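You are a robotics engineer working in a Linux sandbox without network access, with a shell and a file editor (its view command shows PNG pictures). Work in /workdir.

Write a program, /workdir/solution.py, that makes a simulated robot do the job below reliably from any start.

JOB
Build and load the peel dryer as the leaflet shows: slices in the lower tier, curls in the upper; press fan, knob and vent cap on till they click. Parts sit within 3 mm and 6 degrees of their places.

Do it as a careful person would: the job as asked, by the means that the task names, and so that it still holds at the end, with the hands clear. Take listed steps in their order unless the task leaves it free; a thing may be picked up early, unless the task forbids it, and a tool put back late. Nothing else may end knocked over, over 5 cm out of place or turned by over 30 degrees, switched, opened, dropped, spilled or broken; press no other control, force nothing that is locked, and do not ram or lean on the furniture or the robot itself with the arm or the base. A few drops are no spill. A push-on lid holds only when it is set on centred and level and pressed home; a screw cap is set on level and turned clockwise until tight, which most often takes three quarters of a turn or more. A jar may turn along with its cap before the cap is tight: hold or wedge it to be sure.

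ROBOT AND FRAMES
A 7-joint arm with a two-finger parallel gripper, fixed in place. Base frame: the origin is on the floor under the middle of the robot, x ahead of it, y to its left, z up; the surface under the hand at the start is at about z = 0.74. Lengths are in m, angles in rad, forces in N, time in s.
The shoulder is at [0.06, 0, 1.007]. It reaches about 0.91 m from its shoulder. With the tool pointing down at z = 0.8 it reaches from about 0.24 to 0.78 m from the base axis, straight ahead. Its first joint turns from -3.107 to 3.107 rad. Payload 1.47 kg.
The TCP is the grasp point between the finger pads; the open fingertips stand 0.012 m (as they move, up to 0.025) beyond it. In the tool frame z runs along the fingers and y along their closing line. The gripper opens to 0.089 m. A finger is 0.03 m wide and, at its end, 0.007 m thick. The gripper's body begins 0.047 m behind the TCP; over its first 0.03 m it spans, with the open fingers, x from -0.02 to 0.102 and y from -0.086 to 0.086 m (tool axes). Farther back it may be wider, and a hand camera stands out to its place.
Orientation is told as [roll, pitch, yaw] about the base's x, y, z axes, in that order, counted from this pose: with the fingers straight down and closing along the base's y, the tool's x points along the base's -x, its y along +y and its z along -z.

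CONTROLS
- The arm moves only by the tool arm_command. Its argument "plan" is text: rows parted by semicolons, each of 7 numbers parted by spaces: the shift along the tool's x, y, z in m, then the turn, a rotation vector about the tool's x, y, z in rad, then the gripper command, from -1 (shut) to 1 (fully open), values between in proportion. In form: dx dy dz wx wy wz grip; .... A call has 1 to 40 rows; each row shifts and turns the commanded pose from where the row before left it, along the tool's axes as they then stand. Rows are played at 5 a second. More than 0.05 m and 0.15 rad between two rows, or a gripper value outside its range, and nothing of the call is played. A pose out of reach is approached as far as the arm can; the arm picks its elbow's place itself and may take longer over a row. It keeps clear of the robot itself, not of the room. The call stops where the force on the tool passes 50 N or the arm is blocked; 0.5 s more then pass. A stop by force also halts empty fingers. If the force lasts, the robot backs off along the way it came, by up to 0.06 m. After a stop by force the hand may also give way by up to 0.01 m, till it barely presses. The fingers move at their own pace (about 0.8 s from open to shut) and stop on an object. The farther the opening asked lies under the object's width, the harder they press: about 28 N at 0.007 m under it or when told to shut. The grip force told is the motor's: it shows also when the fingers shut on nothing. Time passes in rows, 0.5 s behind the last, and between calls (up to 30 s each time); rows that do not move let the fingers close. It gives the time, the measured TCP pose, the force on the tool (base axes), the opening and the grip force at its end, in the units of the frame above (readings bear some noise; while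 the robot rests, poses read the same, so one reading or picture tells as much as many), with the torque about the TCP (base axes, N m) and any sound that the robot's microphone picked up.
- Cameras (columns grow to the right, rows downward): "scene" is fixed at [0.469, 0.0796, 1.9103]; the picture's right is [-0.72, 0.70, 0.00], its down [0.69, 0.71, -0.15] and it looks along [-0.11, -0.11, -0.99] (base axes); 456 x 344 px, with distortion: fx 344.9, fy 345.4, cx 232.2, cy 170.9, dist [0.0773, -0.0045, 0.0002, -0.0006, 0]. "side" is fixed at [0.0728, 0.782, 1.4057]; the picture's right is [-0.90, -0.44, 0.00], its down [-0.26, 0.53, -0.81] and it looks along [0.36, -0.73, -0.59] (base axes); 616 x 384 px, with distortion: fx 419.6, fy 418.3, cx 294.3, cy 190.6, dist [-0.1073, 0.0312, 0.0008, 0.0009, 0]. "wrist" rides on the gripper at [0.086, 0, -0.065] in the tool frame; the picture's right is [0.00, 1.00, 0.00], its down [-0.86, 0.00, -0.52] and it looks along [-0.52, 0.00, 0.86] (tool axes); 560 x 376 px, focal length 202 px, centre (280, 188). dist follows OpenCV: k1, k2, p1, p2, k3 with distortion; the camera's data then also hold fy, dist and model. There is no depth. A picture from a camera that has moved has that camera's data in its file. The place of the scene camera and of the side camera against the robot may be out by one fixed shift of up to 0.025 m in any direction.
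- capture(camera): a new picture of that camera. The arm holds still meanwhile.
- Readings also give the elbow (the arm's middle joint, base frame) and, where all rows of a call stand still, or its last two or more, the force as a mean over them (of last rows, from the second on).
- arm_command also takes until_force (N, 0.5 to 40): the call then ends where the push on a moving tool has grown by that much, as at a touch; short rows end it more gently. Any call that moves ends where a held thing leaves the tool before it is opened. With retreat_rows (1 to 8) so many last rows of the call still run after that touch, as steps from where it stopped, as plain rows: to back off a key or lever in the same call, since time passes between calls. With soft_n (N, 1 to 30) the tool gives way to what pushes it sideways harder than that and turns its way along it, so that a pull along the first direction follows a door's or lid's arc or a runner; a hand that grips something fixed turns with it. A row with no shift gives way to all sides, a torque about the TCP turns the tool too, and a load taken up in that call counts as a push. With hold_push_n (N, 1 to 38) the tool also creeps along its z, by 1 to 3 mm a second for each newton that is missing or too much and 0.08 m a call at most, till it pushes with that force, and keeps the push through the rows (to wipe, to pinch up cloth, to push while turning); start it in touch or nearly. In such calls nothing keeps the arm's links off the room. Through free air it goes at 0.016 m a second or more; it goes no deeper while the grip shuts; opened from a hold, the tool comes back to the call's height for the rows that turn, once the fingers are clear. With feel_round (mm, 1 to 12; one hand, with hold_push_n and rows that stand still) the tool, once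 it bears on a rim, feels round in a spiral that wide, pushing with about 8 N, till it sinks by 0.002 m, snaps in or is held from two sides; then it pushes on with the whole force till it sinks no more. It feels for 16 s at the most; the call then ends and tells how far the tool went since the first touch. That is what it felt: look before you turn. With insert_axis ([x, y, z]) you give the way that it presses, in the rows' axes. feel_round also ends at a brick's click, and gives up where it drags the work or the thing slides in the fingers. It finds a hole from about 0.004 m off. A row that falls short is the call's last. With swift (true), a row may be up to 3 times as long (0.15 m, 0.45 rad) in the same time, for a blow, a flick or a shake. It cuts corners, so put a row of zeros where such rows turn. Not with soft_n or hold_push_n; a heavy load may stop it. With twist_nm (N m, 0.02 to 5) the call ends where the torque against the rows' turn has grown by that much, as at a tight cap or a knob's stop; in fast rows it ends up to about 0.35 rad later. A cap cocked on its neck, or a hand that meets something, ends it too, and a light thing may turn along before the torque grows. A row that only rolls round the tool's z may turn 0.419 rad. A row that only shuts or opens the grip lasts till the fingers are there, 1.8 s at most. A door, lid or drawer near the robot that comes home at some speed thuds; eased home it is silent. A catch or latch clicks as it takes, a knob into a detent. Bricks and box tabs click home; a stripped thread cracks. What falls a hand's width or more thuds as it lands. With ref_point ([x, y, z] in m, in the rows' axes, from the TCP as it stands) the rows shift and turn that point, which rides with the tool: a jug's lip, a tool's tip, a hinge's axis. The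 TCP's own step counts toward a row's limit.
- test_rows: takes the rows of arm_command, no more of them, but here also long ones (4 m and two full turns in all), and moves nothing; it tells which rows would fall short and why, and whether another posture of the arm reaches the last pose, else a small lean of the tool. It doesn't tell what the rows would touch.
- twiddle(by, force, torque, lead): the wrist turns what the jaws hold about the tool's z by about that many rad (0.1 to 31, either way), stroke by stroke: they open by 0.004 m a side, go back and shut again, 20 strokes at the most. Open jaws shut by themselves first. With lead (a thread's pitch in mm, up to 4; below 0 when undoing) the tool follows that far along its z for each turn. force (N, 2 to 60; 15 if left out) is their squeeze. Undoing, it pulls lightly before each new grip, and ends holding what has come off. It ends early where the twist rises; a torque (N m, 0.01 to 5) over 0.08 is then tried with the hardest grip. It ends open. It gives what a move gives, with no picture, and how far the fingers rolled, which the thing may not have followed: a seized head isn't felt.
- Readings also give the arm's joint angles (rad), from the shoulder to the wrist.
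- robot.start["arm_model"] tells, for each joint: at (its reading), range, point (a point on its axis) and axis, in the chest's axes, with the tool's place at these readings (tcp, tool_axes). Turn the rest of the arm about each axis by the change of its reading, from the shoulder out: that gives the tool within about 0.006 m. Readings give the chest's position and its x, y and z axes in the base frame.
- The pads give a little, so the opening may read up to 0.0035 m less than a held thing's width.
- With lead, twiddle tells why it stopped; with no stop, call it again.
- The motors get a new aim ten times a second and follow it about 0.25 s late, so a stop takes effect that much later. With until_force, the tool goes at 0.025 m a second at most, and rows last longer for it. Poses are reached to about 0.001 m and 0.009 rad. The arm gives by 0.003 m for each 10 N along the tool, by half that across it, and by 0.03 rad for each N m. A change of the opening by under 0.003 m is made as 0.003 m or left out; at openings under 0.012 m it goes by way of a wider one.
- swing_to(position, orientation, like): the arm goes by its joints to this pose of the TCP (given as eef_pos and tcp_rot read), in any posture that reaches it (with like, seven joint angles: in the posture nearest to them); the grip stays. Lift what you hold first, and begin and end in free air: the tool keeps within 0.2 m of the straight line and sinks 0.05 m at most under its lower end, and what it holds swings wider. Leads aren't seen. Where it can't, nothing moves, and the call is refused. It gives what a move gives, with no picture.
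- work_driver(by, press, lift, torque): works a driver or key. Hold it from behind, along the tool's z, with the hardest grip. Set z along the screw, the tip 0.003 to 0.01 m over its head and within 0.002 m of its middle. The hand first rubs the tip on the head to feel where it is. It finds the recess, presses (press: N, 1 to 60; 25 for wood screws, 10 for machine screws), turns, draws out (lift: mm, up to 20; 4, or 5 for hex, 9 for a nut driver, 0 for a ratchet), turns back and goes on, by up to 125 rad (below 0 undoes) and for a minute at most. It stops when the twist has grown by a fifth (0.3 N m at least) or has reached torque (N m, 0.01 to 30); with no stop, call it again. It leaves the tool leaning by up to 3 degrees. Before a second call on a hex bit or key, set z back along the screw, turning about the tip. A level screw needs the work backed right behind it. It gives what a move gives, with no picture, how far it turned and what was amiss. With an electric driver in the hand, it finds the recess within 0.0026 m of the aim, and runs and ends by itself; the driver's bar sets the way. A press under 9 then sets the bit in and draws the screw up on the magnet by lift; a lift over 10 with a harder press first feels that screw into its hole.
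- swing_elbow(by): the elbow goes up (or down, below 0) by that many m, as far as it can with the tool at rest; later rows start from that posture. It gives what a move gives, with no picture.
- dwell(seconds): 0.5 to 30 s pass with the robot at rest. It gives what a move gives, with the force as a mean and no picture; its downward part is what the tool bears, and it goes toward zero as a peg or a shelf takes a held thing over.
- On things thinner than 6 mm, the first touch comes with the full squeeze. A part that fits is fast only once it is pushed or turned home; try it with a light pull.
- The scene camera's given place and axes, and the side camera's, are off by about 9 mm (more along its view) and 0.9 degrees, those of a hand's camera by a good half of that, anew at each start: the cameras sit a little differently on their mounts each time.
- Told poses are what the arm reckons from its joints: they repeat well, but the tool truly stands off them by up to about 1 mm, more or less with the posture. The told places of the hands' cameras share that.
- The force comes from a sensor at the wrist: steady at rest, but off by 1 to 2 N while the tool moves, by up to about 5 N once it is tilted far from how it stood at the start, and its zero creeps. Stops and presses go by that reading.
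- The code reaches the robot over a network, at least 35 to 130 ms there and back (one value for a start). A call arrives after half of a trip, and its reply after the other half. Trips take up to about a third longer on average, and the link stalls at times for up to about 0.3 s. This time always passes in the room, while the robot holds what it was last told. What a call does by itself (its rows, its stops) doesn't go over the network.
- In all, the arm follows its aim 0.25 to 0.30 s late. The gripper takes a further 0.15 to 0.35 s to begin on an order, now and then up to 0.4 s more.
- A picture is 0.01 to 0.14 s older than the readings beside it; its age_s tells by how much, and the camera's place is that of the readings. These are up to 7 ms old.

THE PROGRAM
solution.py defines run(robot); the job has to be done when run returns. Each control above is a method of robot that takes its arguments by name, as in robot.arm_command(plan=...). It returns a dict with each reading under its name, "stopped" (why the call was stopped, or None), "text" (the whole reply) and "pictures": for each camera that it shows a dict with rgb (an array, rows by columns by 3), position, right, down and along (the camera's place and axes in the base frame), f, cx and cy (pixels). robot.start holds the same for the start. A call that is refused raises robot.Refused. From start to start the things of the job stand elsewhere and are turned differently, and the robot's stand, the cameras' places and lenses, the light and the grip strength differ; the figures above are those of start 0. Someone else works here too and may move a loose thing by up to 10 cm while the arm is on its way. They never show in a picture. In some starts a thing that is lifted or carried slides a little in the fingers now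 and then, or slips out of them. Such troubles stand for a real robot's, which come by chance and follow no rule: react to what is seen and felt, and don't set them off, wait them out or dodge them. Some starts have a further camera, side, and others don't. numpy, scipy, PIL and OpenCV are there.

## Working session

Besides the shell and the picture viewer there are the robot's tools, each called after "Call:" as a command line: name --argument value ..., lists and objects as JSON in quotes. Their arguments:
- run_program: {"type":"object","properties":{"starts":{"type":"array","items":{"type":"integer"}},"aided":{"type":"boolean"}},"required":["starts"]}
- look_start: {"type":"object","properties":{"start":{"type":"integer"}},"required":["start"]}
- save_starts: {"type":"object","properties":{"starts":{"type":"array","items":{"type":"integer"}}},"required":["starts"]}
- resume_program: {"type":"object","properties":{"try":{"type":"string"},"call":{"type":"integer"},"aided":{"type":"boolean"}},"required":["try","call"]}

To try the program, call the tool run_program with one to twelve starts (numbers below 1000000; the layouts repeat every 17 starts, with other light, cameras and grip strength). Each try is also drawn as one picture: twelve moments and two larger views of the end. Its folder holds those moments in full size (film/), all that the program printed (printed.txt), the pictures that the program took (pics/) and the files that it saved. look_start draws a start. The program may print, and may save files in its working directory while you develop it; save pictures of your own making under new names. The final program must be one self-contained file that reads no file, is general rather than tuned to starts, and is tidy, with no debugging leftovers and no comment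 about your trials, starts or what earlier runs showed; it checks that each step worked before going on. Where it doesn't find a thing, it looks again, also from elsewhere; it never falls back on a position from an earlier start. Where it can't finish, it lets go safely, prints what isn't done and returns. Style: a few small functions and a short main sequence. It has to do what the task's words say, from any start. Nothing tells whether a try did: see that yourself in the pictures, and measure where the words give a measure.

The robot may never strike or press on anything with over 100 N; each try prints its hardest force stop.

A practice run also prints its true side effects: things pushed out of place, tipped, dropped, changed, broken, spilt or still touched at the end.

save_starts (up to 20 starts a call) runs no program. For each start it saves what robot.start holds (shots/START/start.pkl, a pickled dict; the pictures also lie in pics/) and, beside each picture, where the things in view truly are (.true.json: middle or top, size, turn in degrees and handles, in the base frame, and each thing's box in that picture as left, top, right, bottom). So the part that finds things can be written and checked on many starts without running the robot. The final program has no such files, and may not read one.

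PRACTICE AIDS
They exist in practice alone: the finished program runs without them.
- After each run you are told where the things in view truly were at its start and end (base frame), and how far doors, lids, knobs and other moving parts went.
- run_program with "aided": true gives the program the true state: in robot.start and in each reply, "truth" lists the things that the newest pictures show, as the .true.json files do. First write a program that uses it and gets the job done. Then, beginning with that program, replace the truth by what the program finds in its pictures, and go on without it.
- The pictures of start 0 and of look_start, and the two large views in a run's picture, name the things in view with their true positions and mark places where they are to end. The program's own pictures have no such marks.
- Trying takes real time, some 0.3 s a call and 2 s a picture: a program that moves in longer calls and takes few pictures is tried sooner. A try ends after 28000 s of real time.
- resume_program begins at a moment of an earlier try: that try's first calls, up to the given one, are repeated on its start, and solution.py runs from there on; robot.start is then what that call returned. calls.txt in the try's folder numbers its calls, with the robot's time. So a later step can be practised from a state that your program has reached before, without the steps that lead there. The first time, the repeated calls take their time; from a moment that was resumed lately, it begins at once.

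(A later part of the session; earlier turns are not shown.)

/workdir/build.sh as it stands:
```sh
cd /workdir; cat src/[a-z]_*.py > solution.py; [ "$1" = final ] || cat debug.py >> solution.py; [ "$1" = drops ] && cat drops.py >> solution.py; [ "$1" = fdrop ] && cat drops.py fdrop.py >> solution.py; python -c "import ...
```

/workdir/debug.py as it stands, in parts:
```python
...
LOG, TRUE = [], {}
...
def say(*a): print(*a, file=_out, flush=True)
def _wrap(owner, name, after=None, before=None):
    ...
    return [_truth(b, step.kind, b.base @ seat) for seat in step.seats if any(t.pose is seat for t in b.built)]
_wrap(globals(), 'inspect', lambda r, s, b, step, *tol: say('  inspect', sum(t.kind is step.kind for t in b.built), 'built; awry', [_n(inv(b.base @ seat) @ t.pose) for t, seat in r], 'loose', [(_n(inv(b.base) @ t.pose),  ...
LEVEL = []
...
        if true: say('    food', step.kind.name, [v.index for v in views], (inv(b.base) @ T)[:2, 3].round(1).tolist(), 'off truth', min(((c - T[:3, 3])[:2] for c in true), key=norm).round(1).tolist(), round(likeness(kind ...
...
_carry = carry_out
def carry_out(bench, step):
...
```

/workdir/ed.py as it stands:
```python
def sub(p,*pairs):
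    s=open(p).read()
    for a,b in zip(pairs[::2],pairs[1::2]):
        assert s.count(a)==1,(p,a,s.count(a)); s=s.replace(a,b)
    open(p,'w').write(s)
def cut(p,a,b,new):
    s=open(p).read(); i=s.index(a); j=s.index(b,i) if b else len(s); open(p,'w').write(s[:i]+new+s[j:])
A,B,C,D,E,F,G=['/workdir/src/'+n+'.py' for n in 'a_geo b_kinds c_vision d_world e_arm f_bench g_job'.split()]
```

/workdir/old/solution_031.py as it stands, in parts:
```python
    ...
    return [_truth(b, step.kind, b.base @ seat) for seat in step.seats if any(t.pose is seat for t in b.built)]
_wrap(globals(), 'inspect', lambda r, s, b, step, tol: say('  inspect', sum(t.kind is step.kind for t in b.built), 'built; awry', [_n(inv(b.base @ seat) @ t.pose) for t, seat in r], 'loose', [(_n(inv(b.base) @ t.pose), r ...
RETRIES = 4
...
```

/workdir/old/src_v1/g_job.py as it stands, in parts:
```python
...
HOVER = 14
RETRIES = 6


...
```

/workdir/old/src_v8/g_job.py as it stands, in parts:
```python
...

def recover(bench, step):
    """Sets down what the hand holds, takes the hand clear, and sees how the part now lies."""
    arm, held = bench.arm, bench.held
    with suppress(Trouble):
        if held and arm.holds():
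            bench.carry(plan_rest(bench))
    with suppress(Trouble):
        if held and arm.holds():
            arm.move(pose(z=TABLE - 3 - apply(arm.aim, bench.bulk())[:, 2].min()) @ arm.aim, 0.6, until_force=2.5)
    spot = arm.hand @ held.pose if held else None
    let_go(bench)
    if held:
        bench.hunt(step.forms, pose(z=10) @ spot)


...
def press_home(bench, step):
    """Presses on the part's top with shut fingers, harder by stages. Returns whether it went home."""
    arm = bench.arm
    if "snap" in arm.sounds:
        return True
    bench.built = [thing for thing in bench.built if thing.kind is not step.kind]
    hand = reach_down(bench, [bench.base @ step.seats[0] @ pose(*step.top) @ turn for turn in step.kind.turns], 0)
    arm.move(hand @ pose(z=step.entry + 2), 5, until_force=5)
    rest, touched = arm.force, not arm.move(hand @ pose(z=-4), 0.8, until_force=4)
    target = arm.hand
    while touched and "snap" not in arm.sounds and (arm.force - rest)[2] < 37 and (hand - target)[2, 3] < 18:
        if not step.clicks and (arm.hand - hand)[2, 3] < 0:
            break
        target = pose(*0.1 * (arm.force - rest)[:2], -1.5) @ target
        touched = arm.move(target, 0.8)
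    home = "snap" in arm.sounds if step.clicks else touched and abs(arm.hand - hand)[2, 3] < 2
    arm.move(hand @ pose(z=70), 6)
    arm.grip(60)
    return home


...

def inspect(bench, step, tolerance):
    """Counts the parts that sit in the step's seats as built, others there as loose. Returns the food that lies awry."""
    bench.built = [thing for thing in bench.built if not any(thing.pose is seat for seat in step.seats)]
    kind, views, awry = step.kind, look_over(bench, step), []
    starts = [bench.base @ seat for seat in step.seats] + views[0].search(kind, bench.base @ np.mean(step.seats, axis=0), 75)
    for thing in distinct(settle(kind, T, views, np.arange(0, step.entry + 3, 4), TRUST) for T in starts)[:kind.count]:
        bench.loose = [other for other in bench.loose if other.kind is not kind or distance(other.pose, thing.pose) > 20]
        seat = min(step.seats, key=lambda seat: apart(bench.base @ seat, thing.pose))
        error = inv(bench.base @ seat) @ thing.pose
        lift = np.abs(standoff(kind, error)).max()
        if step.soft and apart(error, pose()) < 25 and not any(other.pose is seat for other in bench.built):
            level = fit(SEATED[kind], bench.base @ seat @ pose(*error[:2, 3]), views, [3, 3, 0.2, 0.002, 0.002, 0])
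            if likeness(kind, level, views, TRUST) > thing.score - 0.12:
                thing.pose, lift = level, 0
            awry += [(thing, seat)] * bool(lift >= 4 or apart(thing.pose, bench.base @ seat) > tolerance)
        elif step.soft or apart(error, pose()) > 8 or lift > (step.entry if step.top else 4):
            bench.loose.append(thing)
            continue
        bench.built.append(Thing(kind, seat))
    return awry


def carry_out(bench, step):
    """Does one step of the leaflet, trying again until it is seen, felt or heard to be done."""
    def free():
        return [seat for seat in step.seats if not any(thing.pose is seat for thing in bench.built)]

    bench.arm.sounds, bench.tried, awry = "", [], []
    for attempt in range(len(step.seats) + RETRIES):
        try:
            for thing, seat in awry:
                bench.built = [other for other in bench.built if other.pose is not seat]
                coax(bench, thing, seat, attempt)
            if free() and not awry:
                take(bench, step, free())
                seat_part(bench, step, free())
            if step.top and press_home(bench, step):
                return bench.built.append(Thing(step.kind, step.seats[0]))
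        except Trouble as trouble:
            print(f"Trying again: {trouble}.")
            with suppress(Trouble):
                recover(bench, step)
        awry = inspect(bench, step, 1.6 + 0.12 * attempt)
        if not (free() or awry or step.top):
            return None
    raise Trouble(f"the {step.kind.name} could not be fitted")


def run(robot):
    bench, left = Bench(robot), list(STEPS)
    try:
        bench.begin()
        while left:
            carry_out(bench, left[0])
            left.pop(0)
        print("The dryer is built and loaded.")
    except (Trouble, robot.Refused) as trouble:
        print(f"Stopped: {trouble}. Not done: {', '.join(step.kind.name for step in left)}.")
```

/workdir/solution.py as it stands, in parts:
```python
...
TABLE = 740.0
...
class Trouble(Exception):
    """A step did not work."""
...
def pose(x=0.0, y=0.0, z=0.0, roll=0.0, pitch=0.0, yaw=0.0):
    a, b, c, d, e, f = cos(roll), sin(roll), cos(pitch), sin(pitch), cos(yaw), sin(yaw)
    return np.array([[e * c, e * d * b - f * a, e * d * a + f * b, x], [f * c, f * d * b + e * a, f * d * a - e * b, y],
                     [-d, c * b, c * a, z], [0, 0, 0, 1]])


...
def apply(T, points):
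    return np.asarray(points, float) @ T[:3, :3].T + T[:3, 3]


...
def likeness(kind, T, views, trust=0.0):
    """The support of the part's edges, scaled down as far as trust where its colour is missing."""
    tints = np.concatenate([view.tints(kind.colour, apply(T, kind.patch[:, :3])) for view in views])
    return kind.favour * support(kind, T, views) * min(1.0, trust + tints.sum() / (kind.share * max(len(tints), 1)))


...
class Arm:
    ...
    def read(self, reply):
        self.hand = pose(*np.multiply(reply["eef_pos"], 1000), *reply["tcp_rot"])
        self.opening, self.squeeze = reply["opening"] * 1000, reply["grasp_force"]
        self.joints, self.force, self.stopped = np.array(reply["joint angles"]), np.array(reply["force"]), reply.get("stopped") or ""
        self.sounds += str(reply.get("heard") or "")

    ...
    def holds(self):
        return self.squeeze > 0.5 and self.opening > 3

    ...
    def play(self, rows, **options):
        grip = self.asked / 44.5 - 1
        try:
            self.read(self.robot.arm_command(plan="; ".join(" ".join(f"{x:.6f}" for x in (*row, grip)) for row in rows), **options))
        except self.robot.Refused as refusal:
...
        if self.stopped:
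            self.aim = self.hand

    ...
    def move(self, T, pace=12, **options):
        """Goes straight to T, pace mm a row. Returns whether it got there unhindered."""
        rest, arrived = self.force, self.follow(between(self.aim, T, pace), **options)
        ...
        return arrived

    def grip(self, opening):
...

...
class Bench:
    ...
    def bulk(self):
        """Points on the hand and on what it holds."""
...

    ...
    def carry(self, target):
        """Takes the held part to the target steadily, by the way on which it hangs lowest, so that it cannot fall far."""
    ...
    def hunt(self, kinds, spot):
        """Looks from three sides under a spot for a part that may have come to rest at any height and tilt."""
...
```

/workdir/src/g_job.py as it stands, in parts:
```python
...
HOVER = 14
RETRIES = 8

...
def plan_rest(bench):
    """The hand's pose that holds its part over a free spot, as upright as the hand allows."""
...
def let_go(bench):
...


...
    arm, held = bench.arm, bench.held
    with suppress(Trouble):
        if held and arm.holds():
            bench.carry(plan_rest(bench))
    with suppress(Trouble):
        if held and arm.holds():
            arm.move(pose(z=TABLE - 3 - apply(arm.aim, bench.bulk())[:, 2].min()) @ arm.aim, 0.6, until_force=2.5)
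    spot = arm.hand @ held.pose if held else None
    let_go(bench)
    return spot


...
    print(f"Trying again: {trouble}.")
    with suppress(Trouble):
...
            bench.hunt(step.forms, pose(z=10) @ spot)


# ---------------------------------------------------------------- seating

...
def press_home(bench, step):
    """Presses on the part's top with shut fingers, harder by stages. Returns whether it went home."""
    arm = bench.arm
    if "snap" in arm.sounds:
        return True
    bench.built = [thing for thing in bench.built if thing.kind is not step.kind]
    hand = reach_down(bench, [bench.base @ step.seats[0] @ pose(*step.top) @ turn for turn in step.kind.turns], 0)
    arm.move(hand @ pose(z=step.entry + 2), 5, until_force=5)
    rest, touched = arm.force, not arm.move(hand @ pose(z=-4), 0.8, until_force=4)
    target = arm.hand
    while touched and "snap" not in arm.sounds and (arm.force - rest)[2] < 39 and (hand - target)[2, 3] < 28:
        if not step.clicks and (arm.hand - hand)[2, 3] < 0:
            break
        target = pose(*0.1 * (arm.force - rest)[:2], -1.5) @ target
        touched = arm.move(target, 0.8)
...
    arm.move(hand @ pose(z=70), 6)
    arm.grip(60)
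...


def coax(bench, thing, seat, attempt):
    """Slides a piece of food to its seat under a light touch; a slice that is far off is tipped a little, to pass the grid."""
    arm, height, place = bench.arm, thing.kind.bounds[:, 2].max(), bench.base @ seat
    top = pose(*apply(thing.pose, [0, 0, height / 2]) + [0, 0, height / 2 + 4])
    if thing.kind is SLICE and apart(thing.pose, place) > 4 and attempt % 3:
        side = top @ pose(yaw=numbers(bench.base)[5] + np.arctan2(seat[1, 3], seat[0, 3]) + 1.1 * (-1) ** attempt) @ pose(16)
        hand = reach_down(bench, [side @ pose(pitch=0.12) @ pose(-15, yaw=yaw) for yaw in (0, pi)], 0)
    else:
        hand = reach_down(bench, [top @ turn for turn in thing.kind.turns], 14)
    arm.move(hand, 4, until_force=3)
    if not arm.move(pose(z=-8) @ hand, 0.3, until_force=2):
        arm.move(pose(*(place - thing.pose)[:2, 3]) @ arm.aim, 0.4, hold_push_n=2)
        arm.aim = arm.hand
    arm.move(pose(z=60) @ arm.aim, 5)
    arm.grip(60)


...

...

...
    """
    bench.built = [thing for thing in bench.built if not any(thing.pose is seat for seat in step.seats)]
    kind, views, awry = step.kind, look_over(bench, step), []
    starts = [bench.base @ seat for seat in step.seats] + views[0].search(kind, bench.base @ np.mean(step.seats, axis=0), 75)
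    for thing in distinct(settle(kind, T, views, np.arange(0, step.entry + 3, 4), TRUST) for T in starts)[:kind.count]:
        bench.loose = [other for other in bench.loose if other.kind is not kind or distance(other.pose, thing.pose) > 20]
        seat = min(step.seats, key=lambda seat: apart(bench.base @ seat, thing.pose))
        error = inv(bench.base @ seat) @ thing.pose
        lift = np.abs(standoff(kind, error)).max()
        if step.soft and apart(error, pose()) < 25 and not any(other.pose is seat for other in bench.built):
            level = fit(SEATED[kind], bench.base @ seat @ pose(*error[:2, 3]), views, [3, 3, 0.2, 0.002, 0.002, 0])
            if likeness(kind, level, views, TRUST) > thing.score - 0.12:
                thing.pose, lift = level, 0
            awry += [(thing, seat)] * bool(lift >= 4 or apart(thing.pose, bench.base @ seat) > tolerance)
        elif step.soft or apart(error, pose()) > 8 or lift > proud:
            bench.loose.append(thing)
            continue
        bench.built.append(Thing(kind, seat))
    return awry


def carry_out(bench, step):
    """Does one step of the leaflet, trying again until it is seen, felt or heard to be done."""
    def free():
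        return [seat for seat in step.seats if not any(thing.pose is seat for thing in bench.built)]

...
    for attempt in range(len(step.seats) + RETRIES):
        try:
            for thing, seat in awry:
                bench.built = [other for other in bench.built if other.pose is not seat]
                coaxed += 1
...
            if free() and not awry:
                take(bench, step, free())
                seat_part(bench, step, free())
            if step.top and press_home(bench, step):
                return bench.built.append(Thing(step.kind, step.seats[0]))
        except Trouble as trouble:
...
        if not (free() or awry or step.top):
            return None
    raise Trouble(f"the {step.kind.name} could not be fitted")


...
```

```bash
cd /workdir && python - <<'E'
from ed import *
sub(G, '''(arm.force - rest)[2] < 37 and (hand - target)[2, 3] < 18:''', '''(arm.force - rest)[2] < 39 and (hand - target)[2, 3] < 28:''',
'''    home = "snap" in arm.sounds if step.clicks else touched and abs(arm.hand - hand)[2, 3] < 2
    arm.move(hand @ pose(z=70), 6)
    arm.grip(60)
    return home
''', '''    down = touched and abs(arm.hand - hand)[2, 3] < 2
    arm.move(hand @ pose(z=70), 6)
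    arm.grip(60)
    return "snap" in arm.sounds if step.clicks else down
''')
cut(G, 'def recover(bench, step):', '# ---------------------------------------------------------------- seating', '''def set_down(bench):
    """Stands what the hand holds on a free spot and takes the hand clear. Returns where the part was let go."""
    arm, held = bench.arm, bench.held
    with suppress(Trouble):
        if held and arm.holds():
            bench.carry(plan_rest(bench))
    with suppress(Trouble):
        if held and arm.holds():
            arm.move(pose(z=TABLE - 3 - apply(arm.aim, bench.bulk())[:, 2].min()) @ arm.aim, 0.6, until_force=2.5)
    spot = arm.hand @ held.pose if held else None
    let_go(bench)
    return spot


def recover(bench, step, trouble):
    """Frees the hand after a mishap, and sees how the part now lies."""
    print(f"Trying again: {trouble}.")
    with suppress(Trouble):
        spot = set_down(bench)
        if spot is not None:
            bench.hunt(step.forms, pose(z=10) @ spot)


''')
sub(G, '''            print(f"Trying again: {trouble}.")
            with suppress(Trouble):
                recover(bench, step)
        awry = inspect(bench, step, 1.6 + 0.12 * attempt)
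''', '''            recover(bench, step, trouble)
        awry = inspect(bench, step, 1.8 + 0.15 * coaxed, step.entry if step.top and not (step.clicks and attempt % 2) else 4)
''', '''    bench.arm.sounds, bench.tried, awry = "", [], []
''', '''    bench.arm.sounds, bench.tried, awry, coaxed = "", [], [], 0
''', '''                coax(bench, thing, seat, attempt)
''', '''                coaxed += 1
                coax(bench, thing, seat, coaxed)
''', '''def inspect(bench, step, tolerance):
    """Counts the parts that sit in the step's seats as built, others there as loose. Returns the food that lies awry."""
''', '''def inspect(bench, step, tolerance, proud):
    """Counts the parts that stand at most proud above the step's seats as built, others there as loose.

    Returns the food that lies raised, or farther than the tolerance from its seat.
    """
''', '''lift > (step.entry if step.top else 4):''', '''lift > proud:''',
'''    except (Trouble, robot.Refused) as trouble:
        print(''', '''    except Trouble as trouble:
        with suppress(Trouble):
            set_down(bench)
        print(''')
sub(E, '''        self.read(self.robot.arm_command(plan="; ".join(" ".join(f"{x:.6f}" for x in (*row, grip)) for row in rows), **options))
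''', '''        try:
            self.read(self.robot.arm_command(plan="; ".join(" ".join(f"{x:.6f}" for x in (*row, grip)) for row in rows), **options))
        except self.robot.Refused as refusal:
            raise Trouble(f"a move was refused: {refusal}") from refusal
''')
s=open('debug.py').read()
s=s.replace("lambda r, s, b, step, tol: say('  inspect'","lambda r, s, b, step, *tol: say('  inspect'")
s=s.replace("RETRIES = 6\n", '''LEVEL = []
_wrap(globals(), 'fit', lambda r, s, kind, T, views, slack: list(slack[:3]) == [3, 3, 0.2] and LEVEL.append((kind, r, views)))
def _food(r, s, b, step, *a):
    for kind, T, views in LEVEL:
        true = [np.multiply(t['centre'], 1000) for t in TRUE.get('last') or [] if t['name'].endswith(step.kind.name) and 'centre' in t]
        if true: say('    food', step.kind.name, [v.index for v in views], (inv(b.base) @ T)[:2, 3].round(1).tolist(), 'off truth', min(((c - T[:3, 3])[:2] for c in true), key=norm).round(1).tolist(), round(likeness(kind, T, views), 2))
    LEVEL.clear()
_wrap(globals(), 'inspect', _food)
''')
open('debug.py','w').write(s)
E
sh build.sh && python -c "import solution" && python -m pyflakes solution.py 2>&1 | head; sed -n '/^def coax/,/^# ---/p;/^def carry_out/,$p' src/g_job.py
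```

```text
python3.13: No module named pyflakes
def coax(bench, thing, seat, attempt):
    """Slides a piece of food to its seat under a light touch; a slice that is far off is tipped a little, to pass the grid."""
    arm, height, place = bench.arm, thing.kind.bounds[:, 2].max(), bench.base @ seat
    top = pose(*apply(thing.pose, [0, 0, height / 2]) + [0, 0, height / 2 + 4])
    if thing.kind is SLICE and apart(thing.pose, place) > 4 and attempt % 3:
        side = top @ pose(yaw=numbers(bench.base)[5] + np.arctan2(seat[1, 3], seat[0, 3]) + 1.1 * (-1) ** attempt) @ pose(16)
        hand = reach_down(bench, [side @ pose(pitch=0.12) @ pose(-15, yaw=yaw) for yaw in (0, pi)], 0)
    else:
        hand = reach_down(bench, [top @ turn for turn in thing.kind.turns], 14)
    arm.move(hand, 4, until_force=3)
    if not arm.move(pose(z=-8) @ hand, 0.3, until_force=2):
        arm.move(pose(*(place - thing.pose)[:2, 3]) @ arm.aim, 0.4, hold_push_n=2)
        arm.aim = arm.hand
    arm.move(pose(z=60) @ arm.aim, 5)
    arm.grip(60)


# ---------------------------------------------------------------- checking
def carry_out(bench, step):
    """Does one step of the leaflet, trying again until it is seen, felt or heard to be done."""
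    def free():
        return [seat for seat in step.seats if not any(thing.pose is seat for thing in bench.built)]

    bench.arm.sounds, bench.tried, awry, coaxed = "", [], [], 0
    for attempt in range(len(step.seats) + RETRIES):
        try:
            for thing, seat in awry:
                bench.built = [other for other in bench.built if other.pose is not seat]
                coaxed += 1
                coax(bench, thing, seat, coaxed)
            if free() and not awry:
                take(bench, step, free())
                seat_part(bench, step, free())
            if step.top and press_home(bench, step):
                return bench.built.append(Thing(step.kind, step.seats[0]))
        except Trouble as trouble:
            recover(bench, step, trouble)
        awry = inspect(bench, step, 1.8 + 0.15 * coaxed, step.entry if step.top and not (step.clicks and attempt % 2) else 4)
        if not (free() or awry or step.top):
            return None
    raise Trouble(f"the {step.kind.name} could not be fitted")


def run(robot):
    bench, left = Bench(robot), list(STEPS)
    try:
        bench.begin()
        while left:
            carry_out(bench, left[0])
            left.pop(0)
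        print("The dryer is built and loaded.")
    except Trouble as trouble:
        with suppress(Trouble):
            set_down(bench)
        print(f"Stopped: {trouble}. Not done: {', '.join(step.kind.name for step in left)}.")
```

```bash
cd /workdir && sed -i 's/^RETRIES = 8/RETRIES = 10/' src/g_job.py && sh build.sh && python - <<'E'
import ast,builtins
src=open('/workdir/solution.py').read(); t=ast.parse(src)
names={n.id for n in ast.walk(t) if isinstance(n,ast.Name) and isinstance(n.ctx,ast.Store)}|{n.name for n in ast.walk(t) if isinstance(n,(ast.FunctionDef,ast.ClassDef,ast.ExceptHandler))}|{a.arg for a in ast.walk(t) if isinstance(a,ast.arg)}|{(a.asname or a.name).split('.')[0] for a in ast.walk(t) if isinstance(a,ast.alias)}|set(dir(builtins))
print('undefined',{n.id for n in ast.walk(t) if isinstance(n,ast.Name)}-names)
E
cp solution.py old/solution_042.py
```

```text
undefined set()
```

Call:
run_program --starts '[147,148,149,150,151,152,153,154,155,156,157,158]' --aided true

```text
start 147: the program ran to its end; ended at 1132 s after 615 calls; force stops 0; side effects: none; picture: runs/042_start147/film.png
truly, at the start (base frame, m): peel dryer base middle [0.428, -0.028, 0.776], turned -88.0 degrees; air filter middle [0.518, -0.431, 0.775], turned -90.0 degrees; fan guard middle [0.32, 0.172, 0.756], turned -88.0 degrees; drying tier middle [0.315, 0.342, 0.768], turned -88.0 degrees; mandarin slice middle [0.313, -0.186, 0.759], turned -90.0 degrees; mandarin slice middle [0.313, -0.266, 0.759], turned -90.0 degrees; mandarin slice middle [0.313, -0.346, 0.759], turned -90.0 degrees; mandarin slice middle [0.313, -0.426, 0.759], turned -90.0 degrees; drying tier middle [0.49, 0.177, 0.768], turned -88.0 degrees; peel curl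 middle [0.423, -0.154, 0.759], turned -139.0 degrees; peel curl middle [0.234, -0.246, 0.757], turned 21.0 degrees; peel curl middle [0.418, -0.345, 0.759], turned 50.0 degrees; peel curl middle [0.443, -0.423, 0.759], turned -158.0 degrees; dryer lid middle [0.517, 0.373, 0.759], turned 150.0 degrees; fan middle [0.533, -0.197, 0.758], turned -9.0 degrees; vent cap middle [0.682, -0.294, 0.75], turned 178.0 degrees
truly, at the end (base frame, m): peel dryer base middle [0.428, -0.029, 0.776], turned -88.0 degrees; air filter middle [0.455, -0.098, 0.773], turned -88.0 degrees; fan guard middle [0.451, -0.02, 0.796], turned 2.0 degrees; drying tier middle [0.452, -0.02, 0.86], turned -178.0 degrees; mandarin slice middle [0.484, -0.05, 0.816], turned -43.0 degrees; mandarin slice middle [0.42, 0.01, 0.816], turned -73.0 degrees; mandarin slice middle [0.482, 0.012, 0.816], turned 17.0 degrees; mandarin slice middle [0.423, -0.053, 0.816], turned 17.0 degrees; drying tier middle [0.452, -0.02, 0.826], turned -88.0 degrees; peel curl middle [0.42, 0.009, 0.857], turned -91.0 degrees; peel curl middle [0.484, -0.051, 0.857], turned -17.0 degrees; peel curl middle [0.482, 0.012, 0.857], turned 145.0 degrees; peel curl middle [0.422, -0.052, 0.857], turned -78.0 degrees; dryer lid middle [0.452, -0.02, 0.885], turned 92.0 degrees; fan middle [0.451, -0.019, 0.775], turned -21.0 degrees; vent cap middle [0.452, -0.02, 0.897], turned -148.0 degrees
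The dryer is built and loaded.
real 1889 cpu 218 pics 107

start 148: the program ran to its end; ended at 1136 s after 650 calls; force stops 0; side effects: none; picture: runs/042_start148/film.png
truly, at the start (base frame, m): peel dryer base middle [0.466, -0.092, 0.776], turned -89.0 degrees; air filter middle [0.568, -0.481, 0.775], turned -90.0 degrees; fan guard middle [0.364, 0.085, 0.756], turned -87.0 degrees; drying tier middle [0.341, 0.259, 0.768], turned 27.0 degrees; mandarin slice middle [0.363, -0.236, 0.759], turned -90.0 degrees; mandarin slice middle [0.363, -0.316, 0.759], turned -90.0 degrees; mandarin slice middle [0.363, -0.396, 0.759], turned -90.0 degrees; mandarin slice middle [0.363, -0.476, 0.759], turned -90.0 degrees; drying tier middle [0.533, 0.094, 0.768], turned -87.0 degrees; peel curl middle [0.284, -0.475, 0.757], turned 14.0 degrees; peel curl middle [0.293, -0.346, 0.759], turned 39.0 degrees; peel curl middle [0.468, -0.395, 0.759], turned 50.0 degrees; peel curl middle [0.455, -0.472, 0.759], turned -3.0 degrees; dryer lid middle [0.537, 0.285, 0.759], turned 171.0 degrees; fan middle [0.542, -0.239, 0.758], turned -107.0 degrees; vent cap middle [0.694, -0.358, 0.75], turned 172.0 degrees
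truly, at the end (base frame, m): peel dryer base middle [0.466, -0.092, 0.776], turned -89.0 degrees; air filter middle [0.49, -0.161, 0.773], turned -90.0 degrees; fan guard middle [0.49, -0.083, 0.796], turned -179.0 degrees; drying tier middle [0.491, -0.084, 0.86], turned 1.0 degrees; mandarin slice middle [0.521, -0.115, 0.816], turned -89.0 degrees; mandarin slice middle [0.459, -0.054, 0.816], turned -75.0 degrees; mandarin slice middle [0.521, -0.053, 0.816], turned -5.0 degrees; mandarin slice middle [0.459, -0.116, 0.816], turned 15.0 degrees; drying tier middle [0.49, -0.084, 0.826], turned -89.0 degrees; peel curl middle [0.459, -0.116, 0.857], turned 121.0 degrees; peel curl middle [0.458, -0.053, 0.857], turned 54.0 degrees; peel curl middle [0.521, -0.114, 0.857], turned 52.0 degrees; peel curl middle [0.521, -0.051, 0.857], turned 89.0 degrees; dryer lid middle [0.49, -0.083, 0.885], turned -179.0 degrees; fan middle [0.489, -0.083, 0.775], turned -121.0 degrees; vent cap middle [0.49, -0.083, 0.897], turned -154.0 degrees
Trying again: the part slipped out of the fingers.
The dryer is built and loaded.
real 1855 cpu 214 pics 116

start 149: the program ran to its end; ended at 1243 s after 720 calls; force stops 0; side effects: none; picture: runs/042_start149/film.png
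truly, at the start (base frame, m): peel dryer base middle [0.474, 0.353, 0.776], turned -45.0 degrees; air filter middle [0.812, 0.132, 0.775], turned -45.0 degrees; fan guard middle [0.257, 0.4, 0.756], turned -41.0 degrees; drying tier middle [0.129, 0.513, 0.768], turned -41.0 degrees; mandarin slice middle [0.494, 0.161, 0.759], turned -45.0 degrees; mandarin slice middle [0.551, 0.104, 0.759], turned -45.0 degrees; mandarin slice middle [0.607, 0.047, 0.759], turned -45.0 degrees; mandarin slice middle [0.664, -0.009, 0.759], turned -45.0 degrees; drying tier middle [0.369, 0.528, 0.768], turned -41.0 degrees; peel curl middle [0.561, 0.206, 0.759], turned -117.0 degrees; peel curl middle [0.625, 0.178, 0.759], turned 25.0 degrees; peel curl middle [0.491, 0.047, 0.756], turned -103.0 degrees; peel curl middle [0.75, 0.052, 0.759], turned 76.0 degrees; dryer lid middle [0.227, 0.683, 0.759], turned 74.0 degrees; fan middle [0.643, 0.306, 0.758], turned -45.0 degrees; vent cap middle [0.69, 0.212, 0.758], turned 14.0 degrees
truly, at the end (base frame, m): peel dryer base middle [0.474, 0.353, 0.776], turned -45.0 degrees; air filter middle [0.54, 0.321, 0.773], turned -45.0 degrees; fan guard middle [0.484, 0.376, 0.796], turned -45.0 degrees; drying tier middle [0.485, 0.376, 0.86], turned -45.0 degrees; mandarin slice middle [0.485, 0.42, 0.816], turned -59.0 degrees; mandarin slice middle [0.53, 0.377, 0.816], turned -30.0 degrees; mandarin slice middle [0.486, 0.332, 0.816], turned -31.0 degrees; mandarin slice middle [0.441, 0.377, 0.816], turned -45.0 degrees; drying tier middle [0.486, 0.376, 0.826], turned -45.0 degrees; peel curl middle [0.529, 0.377, 0.857], turned -132.0 degrees; peel curl middle [0.441, 0.375, 0.857], turned 12.0 degrees; peel curl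 middle [0.485, 0.331, 0.857], turned -105.0 degrees; peel curl middle [0.484, 0.421, 0.857], turned 76.0 degrees; dryer lid middle [0.484, 0.376, 0.885], turned 45.0 degrees; fan middle [0.485, 0.376, 0.775], turned -75.0 degrees; vent cap middle [0.484, 0.376, 0.897], turned 44.0 degrees
Trying again: the fingers missed the slice.
Trying again: the fingers missed the slice.
Trying again: the fingers missed the curl.
Trying again: the fingers missed the curl.
The dryer is built and loaded.
real 2009 cpu 249 pics 128

start 150: the program ran to its end; ended at 2188 s after 1001 calls; force stops 0; side effects: none; picture: runs/042_start150/film.png
truly, at the start (base frame, m): peel dryer base middle [0.394, 0.419, 0.776], turned -49.0 degrees; air filter middle [0.742, 0.203, 0.775], turned -45.0 degrees; fan guard middle [0.189, 0.473, 0.756], turned -45.0 degrees; drying tier middle [0.052, 0.64, 0.768], turned 84.0 degrees; mandarin slice middle [0.424, 0.231, 0.759], turned -45.0 degrees; mandarin slice middle [0.48, 0.175, 0.759], turned -45.0 degrees; mandarin slice middle [0.537, 0.118, 0.759], turned -45.0 degrees; mandarin slice middle [0.593, 0.062, 0.759], turned -45.0 degrees; drying tier middle [0.309, 0.593, 0.768], turned -45.0 degrees; peel curl middle [0.478, 0.302, 0.759], turned -160.0 degrees; peel curl middle [0.533, 0.225, 0.759], turned 47.0 degrees; peel curl middle [0.584, 0.188, 0.759], turned 154.0 degrees; peel curl middle [0.557, -0.019, 0.755], turned -56.0 degrees; dryer lid middle [0.2, 0.782, 0.757], turned -128.0 degrees; fan middle [0.697, 0.245, 0.758], turned -131.0 degrees; vent cap middle [0.607, 0.262, 0.758], turned -78.0 degrees
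truly, at the end (base frame, m): peel dryer base middle [0.394, 0.419, 0.776], turned -49.0 degrees; air filter middle [0.458, 0.383, 0.773], turned -48.0 degrees; fan guard middle [0.405, 0.441, 0.796], turned -49.0 degrees; drying tier middle [0.405, 0.44, 0.86], turned 41.0 degrees; mandarin slice middle [0.41, 0.484, 0.816], turned 10.0 degrees; mandarin slice middle [0.404, 0.396, 0.816], turned -4.0 degrees; mandarin slice middle [0.45, 0.437, 0.816], turned -63.0 degrees; mandarin slice middle [0.362, 0.443, 0.816], turned 85.0 degrees; drying tier middle [0.406, 0.44, 0.826], turned -49.0 degrees; peel curl middle [0.403, 0.395, 0.857], turned -73.0 degrees; peel curl middle [0.408, 0.484, 0.857], turned 119.0 degrees; peel curl middle [0.562, 0.463, 0.751], turned 157.0 degrees; peel curl middle [0.361, 0.442, 0.857], turned -60.0 degrees; dryer lid middle [0.404, 0.439, 0.885], turned 41.0 degrees; fan middle [0.406, 0.441, 0.775], turned -59.0 degrees; vent cap middle [0.404, 0.439, 0.897], turned -63.0 degrees
Trying again: the part slipped out of the fingers.
Trying again: the curl is no longer in the fingers.
Trying again: no curl was found that can be gripped.
Trying again: no curl was found that can be gripped.
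Trying again: no curl was found that can be gripped.
Trying again: no curl was found that can be gripped.
Trying again: no curl was found that can be gripped.
Trying again: no curl was found that can be gripped.
Trying again: no curl was found that can be gripped.
Trying again: no curl was found that can be gripped.
Trying again: no curl was found that can be gripped.
Trying again: no curl was found that can be gripped.
SKIP the curl could not be fitted
The dryer is built and loaded.
real 3390 cpu 1138 pics 218

start 151: the program ran to its end; ended at 1096 s after 601 calls; force stops 0; side effects: none; picture: runs/042_start151/film.png
truly, at the start (base frame, m): peel dryer base middle [0.513, -0.091, 0.776], turned -91.0 degrees; air filter middle [0.56, -0.491, 0.775], turned -91.0 degrees; fan guard middle [0.343, 0.108, 0.756], turned -121.0 degrees; drying tier middle [0.396, 0.339, 0.768], turned -153.0 degrees; mandarin slice middle [0.359, -0.243, 0.759], turned -91.0 degrees; mandarin slice middle [0.358, -0.323, 0.759], turned -91.0 degrees; mandarin slice middle [0.357, -0.403, 0.759], turned -91.0 degrees; mandarin slice middle [0.355, -0.483, 0.759], turned -91.0 degrees; drying tier middle [0.543, 0.116, 0.768], turned -90.0 degrees; peel curl middle [0.494, -0.295, 0.759], turned 36.0 degrees; peel curl middle [0.291, -0.424, 0.759], turned -115.0 degrees; peel curl middle [0.284, -0.327, 0.757], turned 89.0 degrees; peel curl middle [0.293, -0.226, 0.759], turned 174.0 degrees; dryer lid middle [0.602, 0.293, 0.759], turned -19.0 degrees; fan middle [0.567, -0.248, 0.758], turned -91.0 degrees; vent cap middle [0.719, -0.391, 0.75], turned -121.0 degrees
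truly, at the end (base frame, m): peel dryer base middle [0.513, -0.091, 0.776], turned -91.0 degrees; air filter middle [0.536, -0.161, 0.773], turned -91.0 degrees; fan guard middle [0.537, -0.083, 0.796], turned 89.0 degrees; drying tier middle [0.536, -0.083, 0.86], turned 179.0 degrees; mandarin slice middle [0.568, -0.115, 0.816], turned -92.0 degrees; mandarin slice middle [0.507, -0.052, 0.816], turned -78.0 degrees; mandarin slice middle [0.569, -0.053, 0.816], turned -33.0 degrees; mandarin slice middle [0.507, -0.113, 0.816], turned 12.0 degrees; drying tier middle [0.537, -0.083, 0.826], turned -91.0 degrees; peel curl middle [0.568, -0.115, 0.857], turned 20.0 degrees; peel curl middle [0.504, -0.113, 0.857], turned -11.0 degrees; peel curl middle [0.506, -0.051, 0.857], turned -72.0 degrees; peel curl middle [0.567, -0.052, 0.857], turned -142.0 degrees; dryer lid middle [0.535, -0.083, 0.885], turned -91.0 degrees; fan middle [0.537, -0.083, 0.775], turned -106.0 degrees; vent cap middle [0.535, -0.083, 0.897], turned -107.0 degrees
The dryer is built and loaded.
real 1868 cpu 216 pics 110

start 152: the program ran to its end; ended at 1209 s after 668 calls; force stops 0; side effects: none; picture: runs/042_start152/film.png
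truly, at the start (base frame, m): peel dryer base middle [0.474, -0.081, 0.776], turned -95.0 degrees; air filter middle [0.568, -0.481, 0.775], turned -90.0 degrees; fan guard middle [0.347, 0.135, 0.756], turned 92.0 degrees; drying tier middle [0.379, 0.296, 0.768], turned -96.0 degrees; mandarin slice middle [0.363, -0.236, 0.759], turned -90.0 degrees; mandarin slice middle [0.363, -0.316, 0.759], turned -90.0 degrees; mandarin slice middle [0.363, -0.396, 0.759], turned -90.0 degrees; mandarin slice middle [0.363, -0.476, 0.759], turned -90.0 degrees; drying tier middle [0.538, 0.101, 0.768], turned -90.0 degrees; peel curl middle [0.441, -0.384, 0.759], turned 180.0 degrees; peel curl middle [0.501, -0.302, 0.759], turned -134.0 degrees; peel curl middle [0.287, -0.204, 0.756], turned 133.0 degrees; peel curl middle [0.452, -0.492, 0.759], turned 75.0 degrees; dryer lid middle [0.596, 0.301, 0.758], turned -170.0 degrees; fan middle [0.591, -0.31, 0.758], turned -76.0 degrees; vent cap middle [0.735, -0.45, 0.75], turned 175.0 degrees
truly, at the end (base frame, m): peel dryer base middle [0.474, -0.081, 0.776], turned -95.0 degrees; air filter middle [0.491, -0.153, 0.773], turned -95.0 degrees; fan guard middle [0.499, -0.075, 0.796], turned -5.0 degrees; drying tier middle [0.497, -0.076, 0.86], turned 175.0 degrees; mandarin slice middle [0.526, -0.11, 0.816], turned -96.0 degrees; mandarin slice middle [0.47, -0.043, 0.816], turned -81.0 degrees; mandarin slice middle [0.532, -0.047, 0.816], turned 8.0 degrees; mandarin slice middle [0.464, -0.103, 0.816], turned -83.0 degrees; drying tier middle [0.498, -0.076, 0.826], turned -95.0 degrees; peel curl middle [0.531, -0.048, 0.857], turned -96.0 degrees; peel curl middle [0.524, -0.11, 0.857], turned -150.0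 degrees; peel curl middle [0.469, -0.041, 0.857], turned -83.0 degrees; peel curl middle [0.463, -0.103, 0.857], turned 160.0 degrees; dryer lid middle [0.496, -0.075, 0.885], turned 175.0 degrees; fan middle [0.499, -0.076, 0.775], turned -96.0 degrees; vent cap middle [0.496, -0.075, 0.897], turned 5.0 degrees
Trying again: the knob is not where it seemed.
Trying again: the fingers missed the slice.
The dryer is built and loaded.
real 1924 cpu 240 pics 120

start 153: the program ran to its end; ended at 1179 s after 632 calls; force stops 0; side effects: none; picture: runs/042_start153/film.png
truly, at the start (base frame, m): peel dryer base middle [0.44, -0.029, 0.776], turned -88.0 degrees; air filter middle [0.568, -0.431, 0.775], turned -90.0 degrees; fan guard middle [0.351, 0.175, 0.756], turned -94.0 degrees; drying tier middle [0.362, 0.344, 0.768], turned -94.0 degrees; mandarin slice middle [0.363, -0.186, 0.759], turned -90.0 degrees; mandarin slice middle [0.363, -0.266, 0.759], turned -90.0 degrees; mandarin slice middle [0.363, -0.346, 0.759], turned -90.0 degrees; mandarin slice middle [0.363, -0.426, 0.759], turned -90.0 degrees; drying tier middle [0.521, 0.164, 0.768], turned -94.0 degrees; peel curl middle [0.426, -0.196, 0.759], turned -1.0 degrees; peel curl middle [0.296, -0.288, 0.759], turned 116.0 degrees; peel curl middle [0.497, -0.335, 0.759], turned -44.0 degrees; peel curl middle [0.432, -0.415, 0.759], turned -52.0 degrees; dryer lid middle [0.53, 0.377, 0.759], turned 8.0 degrees; fan middle [0.676, -0.332, 0.75], turned 19.0 degrees; vent cap middle [0.736, -0.41, 0.75], turned 69.0 degrees
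truly, at the end (base frame, m): peel dryer base middle [0.44, -0.029, 0.776], turned -88.0 degrees; air filter middle [0.466, -0.099, 0.773], turned -88.0 degrees; fan guard middle [0.463, -0.021, 0.796], turned -178.0 degrees; drying tier middle [0.463, -0.021, 0.86], turned -178.0 degrees; mandarin slice middle [0.495, -0.051, 0.816], turned -102.0 degrees; mandarin slice middle [0.494, 0.01, 0.816], turned -29.0 degrees; mandarin slice middle [0.432, 0.009, 0.816], turned -74.0 degrees; mandarin slice middle [0.432, -0.053, 0.816], turned -31.0 degrees; drying tier middle [0.463, -0.021, 0.826], turned -88.0 degrees; peel curl middle [0.495, -0.051, 0.857], turned -14.0 degrees; peel curl middle [0.433, -0.052, 0.857], turned -152.0 degrees; peel curl middle [0.43, 0.008, 0.857], turned -58.0 degrees; peel curl middle [0.493, 0.012, 0.857], turned 40.0 degrees; dryer lid middle [0.462, -0.02, 0.885], turned 2.0 degrees; fan middle [0.463, -0.02, 0.775], turned 7.0 degrees; vent cap middle [0.462, -0.02, 0.897], turned 101.0 degrees
Trying again: the knob is not where it seemed.
The dryer is built and loaded.
real 1874 cpu 207 pics 115

start 154: the program ran to its end; ended at 1081 s after 615 calls; force stops 0; side effects: none; picture: runs/042_start154/film.png
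truly, at the start (base frame, m): peel dryer base middle [0.403, 0.353, 0.776], turned -45.0 degrees; air filter middle [0.742, 0.132, 0.775], turned -45.0 degrees; fan guard middle [0.171, 0.371, 0.756], turned 144.0 degrees; drying tier middle [0.036, 0.51, 0.768], turned 49.0 degrees; mandarin slice middle [0.424, 0.161, 0.759], turned -45.0 degrees; mandarin slice middle [0.48, 0.104, 0.759], turned -45.0 degrees; mandarin slice middle [0.537, 0.047, 0.759], turned -45.0 degrees; mandarin slice middle [0.593, -0.009, 0.759], turned -45.0 degrees; drying tier middle [0.309, 0.523, 0.768], turned -45.0 degrees; peel curl middle [0.398, 0.069, 0.756], turned -35.0 degrees; peel curl middle [0.571, -0.082, 0.756], turned 37.0 degrees; peel curl middle [0.498, 0.189, 0.759], turned 94.0 degrees; peel curl middle [0.548, 0.15, 0.759], turned -36.0 degrees; dryer lid middle [0.159, 0.675, 0.759], turned -51.0 degrees; fan middle [0.568, 0.332, 0.758], turned -56.0 degrees; vent cap middle [0.706, 0.18, 0.758], turned -103.0 degrees
truly, at the end (base frame, m): peel dryer base middle [0.403, 0.353, 0.776], turned -45.0 degrees; air filter middle [0.471, 0.32, 0.773], turned -45.0 degrees; fan guard middle [0.414, 0.376, 0.796], turned 135.0 degrees; drying tier middle [0.414, 0.376, 0.86], turned 46.0 degrees; mandarin slice middle [0.414, 0.42, 0.816], turned 15.0 degrees; mandarin slice middle [0.458, 0.376, 0.816], turned -59.0 degrees; mandarin slice middle [0.415, 0.332, 0.816], turned 59.0 degrees; mandarin slice middle [0.37, 0.375, 0.816], turned -44.0 degrees; drying tier middle [0.414, 0.376, 0.826], turned -44.0 degrees; peel curl middle [0.413, 0.333, 0.857], turned -143.0 degrees; peel curl middle [0.371, 0.377, 0.857], turned 43.0 degrees; peel curl middle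 [0.414, 0.42, 0.857], turned 170.0 degrees; peel curl middle [0.458, 0.377, 0.857], turned -51.0 degrees; dryer lid middle [0.413, 0.376, 0.885], turned -44.0 degrees; fan middle [0.414, 0.375, 0.775], turned 18.0 degrees; vent cap middle [0.413, 0.376, 0.897], turned -43.0 degrees
The dryer is built and loaded.
real 1837 cpu 208 pics 107

start 155: the program ran to its end; ended at 1083 s after 608 calls; force stops 0; side effects: none; picture: runs/042_start155/film.png
truly, at the start (base frame, m): peel dryer base middle [0.53, 0.006, 0.776], turned -92.0 degrees; air filter middle [0.618, -0.381, 0.775], turned -90.0 degrees; fan guard middle [0.372, 0.197, 0.756], turned -10.0 degrees; drying tier middle [0.394, 0.438, 0.768], turned 25.0 degrees; mandarin slice middle [0.413, -0.136, 0.759], turned -90.0 degrees; mandarin slice middle [0.413, -0.216, 0.759], turned -90.0 degrees; mandarin slice middle [0.413, -0.296, 0.759], turned -90.0 degrees; mandarin slice middle [0.413, -0.376, 0.759], turned -90.0 degrees; drying tier middle [0.589, 0.209, 0.768], turned -90.0 degrees; peel curl middle [0.549, -0.211, 0.759], turned -79.0 degrees; peel curl middle [0.351, -0.329, 0.759], turned -85.0 degrees; peel curl middle [0.49, -0.276, 0.759], turned 70.0 degrees; peel curl middle [0.491, -0.363, 0.759], turned -163.0 degrees; dryer lid middle [0.635, 0.394, 0.759], turned 77.0 degrees; fan middle [0.562, -0.14, 0.758], turned 7.0 degrees; vent cap middle [0.782, -0.281, 0.75], turned 97.0 degrees
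truly, at the end (base frame, m): peel dryer base middle [0.53, 0.006, 0.776], turned -92.0 degrees; air filter middle [0.551, -0.065, 0.773], turned -93.0 degrees; fan guard middle [0.554, 0.012, 0.796], turned -2.0 degrees; drying tier middle [0.554, 0.012, 0.86], turned -2.0 degrees; mandarin slice middle [0.587, 0.042, 0.816], turned -33.0 degrees; mandarin slice middle [0.586, -0.021, 0.816], turned -106.0 degrees; mandarin slice middle [0.524, -0.018, 0.816], turned -47.0 degrees; mandarin slice middle [0.525, 0.044, 0.816], turned -107.0 degrees; drying tier middle [0.555, 0.012, 0.826], turned -92.0 degrees; peel curl middle [0.587, 0.042, 0.857], turned -7.0 degrees; peel curl middle [0.525, 0.043, 0.857], turned -87.0 degrees; peel curl middle [0.522, -0.017, 0.857], turned 142.0 degrees; peel curl middle [0.584, -0.021, 0.857], turned -166.0 degrees; dryer lid middle [0.554, 0.013, 0.885], turned -2.0 degrees; fan middle [0.554, 0.013, 0.775], turned 95.0 degrees; vent cap middle [0.554, 0.013, 0.897], turned -100.0 degrees
The dryer is built and loaded.
real 1781 cpu 195 pics 106

start 156: the program ran to its end; ended at 1069 s after 599 calls; force stops 0; side effects: none; picture: runs/042_start156/film.png
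truly, at the start (base frame, m): peel dryer base middle [0.422, 0.018, 0.776], turned -89.0 degrees; air filter middle [0.568, -0.381, 0.775], turned -90.0 degrees; fan guard middle [0.367, 0.196, 0.756], turned -91.0 degrees; drying tier middle [0.325, 0.395, 0.768], turned -91.0 degrees; mandarin slice middle [0.363, -0.136, 0.759], turned -90.0 degrees; mandarin slice middle [0.363, -0.216, 0.759], turned -90.0 degrees; mandarin slice middle [0.363, -0.296, 0.759], turned -90.0 degrees; mandarin slice middle [0.363, -0.376, 0.759], turned -90.0 degrees; drying tier middle [0.537, 0.193, 0.768], turned -91.0 degrees; peel curl middle [0.296, -0.249, 0.759], turned -32.0 degrees; peel curl middle [0.469, -0.216, 0.759], turned -20.0 degrees; peel curl middle [0.481, -0.281, 0.759], turned -97.0 degrees; peel curl middle [0.482, -0.39, 0.759], turned 74.0 degrees; dryer lid middle [0.612, 0.373, 0.759], turned 84.0 degrees; fan middle [0.704, -0.287, 0.75], turned -149.0 degrees; vent cap middle [0.548, -0.27, 0.758], turned -170.0 degrees
truly, at the end (base frame, m): peel dryer base middle [0.422, 0.018, 0.776], turned -89.0 degrees; air filter middle [0.448, -0.051, 0.773], turned -89.0 degrees; fan guard middle [0.446, 0.027, 0.796], turned -89.0 degrees; drying tier middle [0.446, 0.027, 0.86], turned -178.0 degrees; mandarin slice middle [0.415, -0.005, 0.816], turned 15.0 degrees; mandarin slice middle [0.475, 0.057, 0.816], turned -30.0 degrees; mandarin slice middle [0.477, -0.003, 0.816], turned -89.0 degrees; mandarin slice middle [0.413, 0.056, 0.816], turned -88.0 degrees; drying tier middle [0.446, 0.027, 0.826], turned -89.0 degrees; peel curl middle [0.415, 0.056, 0.857], turned -30.0 degrees; peel curl middle [0.475, 0.059, 0.857], turned 57.0 degrees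; peel curl middle [0.477, -0.002, 0.857], turned -109.0 degrees; peel curl middle [0.416, -0.005, 0.857], turned 151.0 degrees; dryer lid middle [0.445, 0.027, 0.885], turned 92.0 degrees; fan middle [0.446, 0.027, 0.775], turned -57.0 degrees; vent cap middle [0.445, 0.027, 0.897], turned -139.0 degrees
The dryer is built and loaded.
real 1823 cpu 205 pics 106

start 157: the program ran to its end; ended at 1164 s after 620 calls; force stops 0; side effects: none; picture: runs/042_start157/film.png
truly, at the start (base frame, m): peel dryer base middle [0.391, 0.279, 0.776], turned 128.0 degrees; air filter middle [0.774, 0.094, 0.775], turned -45.0 degrees; fan guard middle [0.224, 0.367, 0.756], turned -45.0 degrees; drying tier middle [0.057, 0.544, 0.768], turned -139.0 degrees; mandarin slice middle [0.456, 0.124, 0.759], turned -45.0 degrees; mandarin slice middle [0.512, 0.067, 0.759], turned -45.0 degrees; mandarin slice middle [0.568, 0.01, 0.759], turned -45.0 degrees; mandarin slice middle [0.624, -0.047, 0.759], turned -45.0 degrees; drying tier middle [0.344, 0.487, 0.768], turned -45.0 degrees; peel curl middle [0.556, 0.11, 0.759], turned 61.0 degrees; peel curl middle [0.62, 0.155, 0.759], turned 57.0 degrees; peel curl middle [0.499, -0.013, 0.759], turned -115.0 degrees; peel curl middle [0.701, -0.017, 0.759], turned 29.0 degrees; dryer lid middle [0.242, 0.612, 0.759], turned -128.0 degrees; fan middle [0.633, 0.264, 0.758], turned 70.0 degrees; vent cap middle [0.691, 0.215, 0.758], turned 61.0 degrees
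truly, at the end (base frame, m): peel dryer base middle [0.391, 0.279, 0.776], turned 128.0 degrees; air filter middle [0.329, 0.319, 0.773], turned -52.0 degrees; fan guard middle [0.377, 0.257, 0.796], turned -52.0 degrees; drying tier middle [0.378, 0.257, 0.86], turned 129.0 degrees; mandarin slice middle [0.373, 0.214, 0.816], turned 52.0 degrees; mandarin slice middle [0.423, 0.253, 0.816], turned -142.0 degrees; mandarin slice middle [0.382, 0.301, 0.816], turned 52.0 degrees; mandarin slice middle [0.334, 0.263, 0.816], turned -52.0 degrees; drying tier middle [0.378, 0.258, 0.826], turned -51.0 degrees; peel curl middle [0.383, 0.301, 0.857], turned 130.0 degrees; peel curl middle [0.423, 0.253, 0.857], turned 36.0 degrees; peel curl middle [0.374, 0.213, 0.857], turned -32.0 degrees; peel curl middle [0.335, 0.262, 0.857], turned 22.0 degrees; dryer lid middle [0.377, 0.257, 0.885], turned -141.0 degrees; fan middle [0.378, 0.257, 0.775], turned 21.0 degrees; vent cap middle [0.377, 0.257, 0.897], turned 129.0 degrees
Trying again: the fingers missed the slice.
The dryer is built and loaded.
real 1882 cpu 209 pics 111

start 158: the program ran to its end; ended at 1304 s after 718 calls; force stops 0; side effects: none; picture: runs/042_start158/film.png
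truly, at the start (base frame, m): peel dryer base middle [0.372, 0.326, 0.776], turned -44.0 degrees; air filter middle [0.742, 0.132, 0.775], turned -45.0 degrees; fan guard middle [0.175, 0.373, 0.756], turned -148.0 degrees; drying tier middle [0.066, 0.514, 0.768], turned -44.0 degrees; mandarin slice middle [0.424, 0.161, 0.759], turned -45.0 degrees; mandarin slice middle [0.48, 0.104, 0.759], turned -45.0 degrees; mandarin slice middle [0.537, 0.047, 0.759], turned -45.0 degrees; mandarin slice middle [0.593, -0.009, 0.759], turned -45.0 degrees; drying tier middle [0.307, 0.516, 0.768], turned -44.0 degrees; peel curl middle [0.394, 0.07, 0.755], turned 24.0 degrees; peel curl middle [0.532, 0.166, 0.759], turned 82.0 degrees; peel curl middle [0.601, 0.094, 0.759], turned 128.0 degrees; peel curl middle [0.694, 0.083, 0.759], turned -168.0 degrees; dryer lid middle [0.234, 0.688, 0.759], turned 155.0 degrees; fan middle [0.818, 0.288, 0.75], turned -123.0 degrees; vent cap middle [0.716, 0.282, 0.75], turned -117.0 degrees
truly, at the end (base frame, m): peel dryer base middle [0.372, 0.326, 0.776], turned -44.0 degrees; air filter middle [0.44, 0.295, 0.773], turned -44.0 degrees; fan guard middle [0.383, 0.348, 0.796], turned -134.0 degrees; drying tier middle [0.384, 0.349, 0.86], turned -43.0 degrees; mandarin slice middle [0.386, 0.305, 0.816], turned 123.0 degrees; mandarin slice middle [0.341, 0.349, 0.816], turned -119.0 degrees; mandarin slice middle [0.384, 0.393, 0.816], turned 46.0 degrees; mandarin slice middle [0.427, 0.351, 0.816], turned -44.0 degrees; drying tier middle [0.384, 0.349, 0.826], turned -44.0 degrees; peel curl middle [0.384, 0.303, 0.857], turned -81.0 degrees; peel curl middle [0.382, 0.392, 0.857], turned 158.0 degrees; peel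 curl middle [0.428, 0.351, 0.857], turned 115.0 degrees; peel curl middle [0.34, 0.349, 0.857], turned 147.0 degrees; dryer lid middle [0.383, 0.35, 0.885], turned 137.0 degrees; fan middle [0.383, 0.349, 0.775], turned -2.0 degrees; vent cap middle [0.383, 0.35, 0.897], turned -40.0 degrees
Trying again: no clear way.
Trying again: the fingers missed the slice.
Trying again: the fingers missed the slice.
The dryer is built and loaded.
real 2030 cpu 244 pics 128
```

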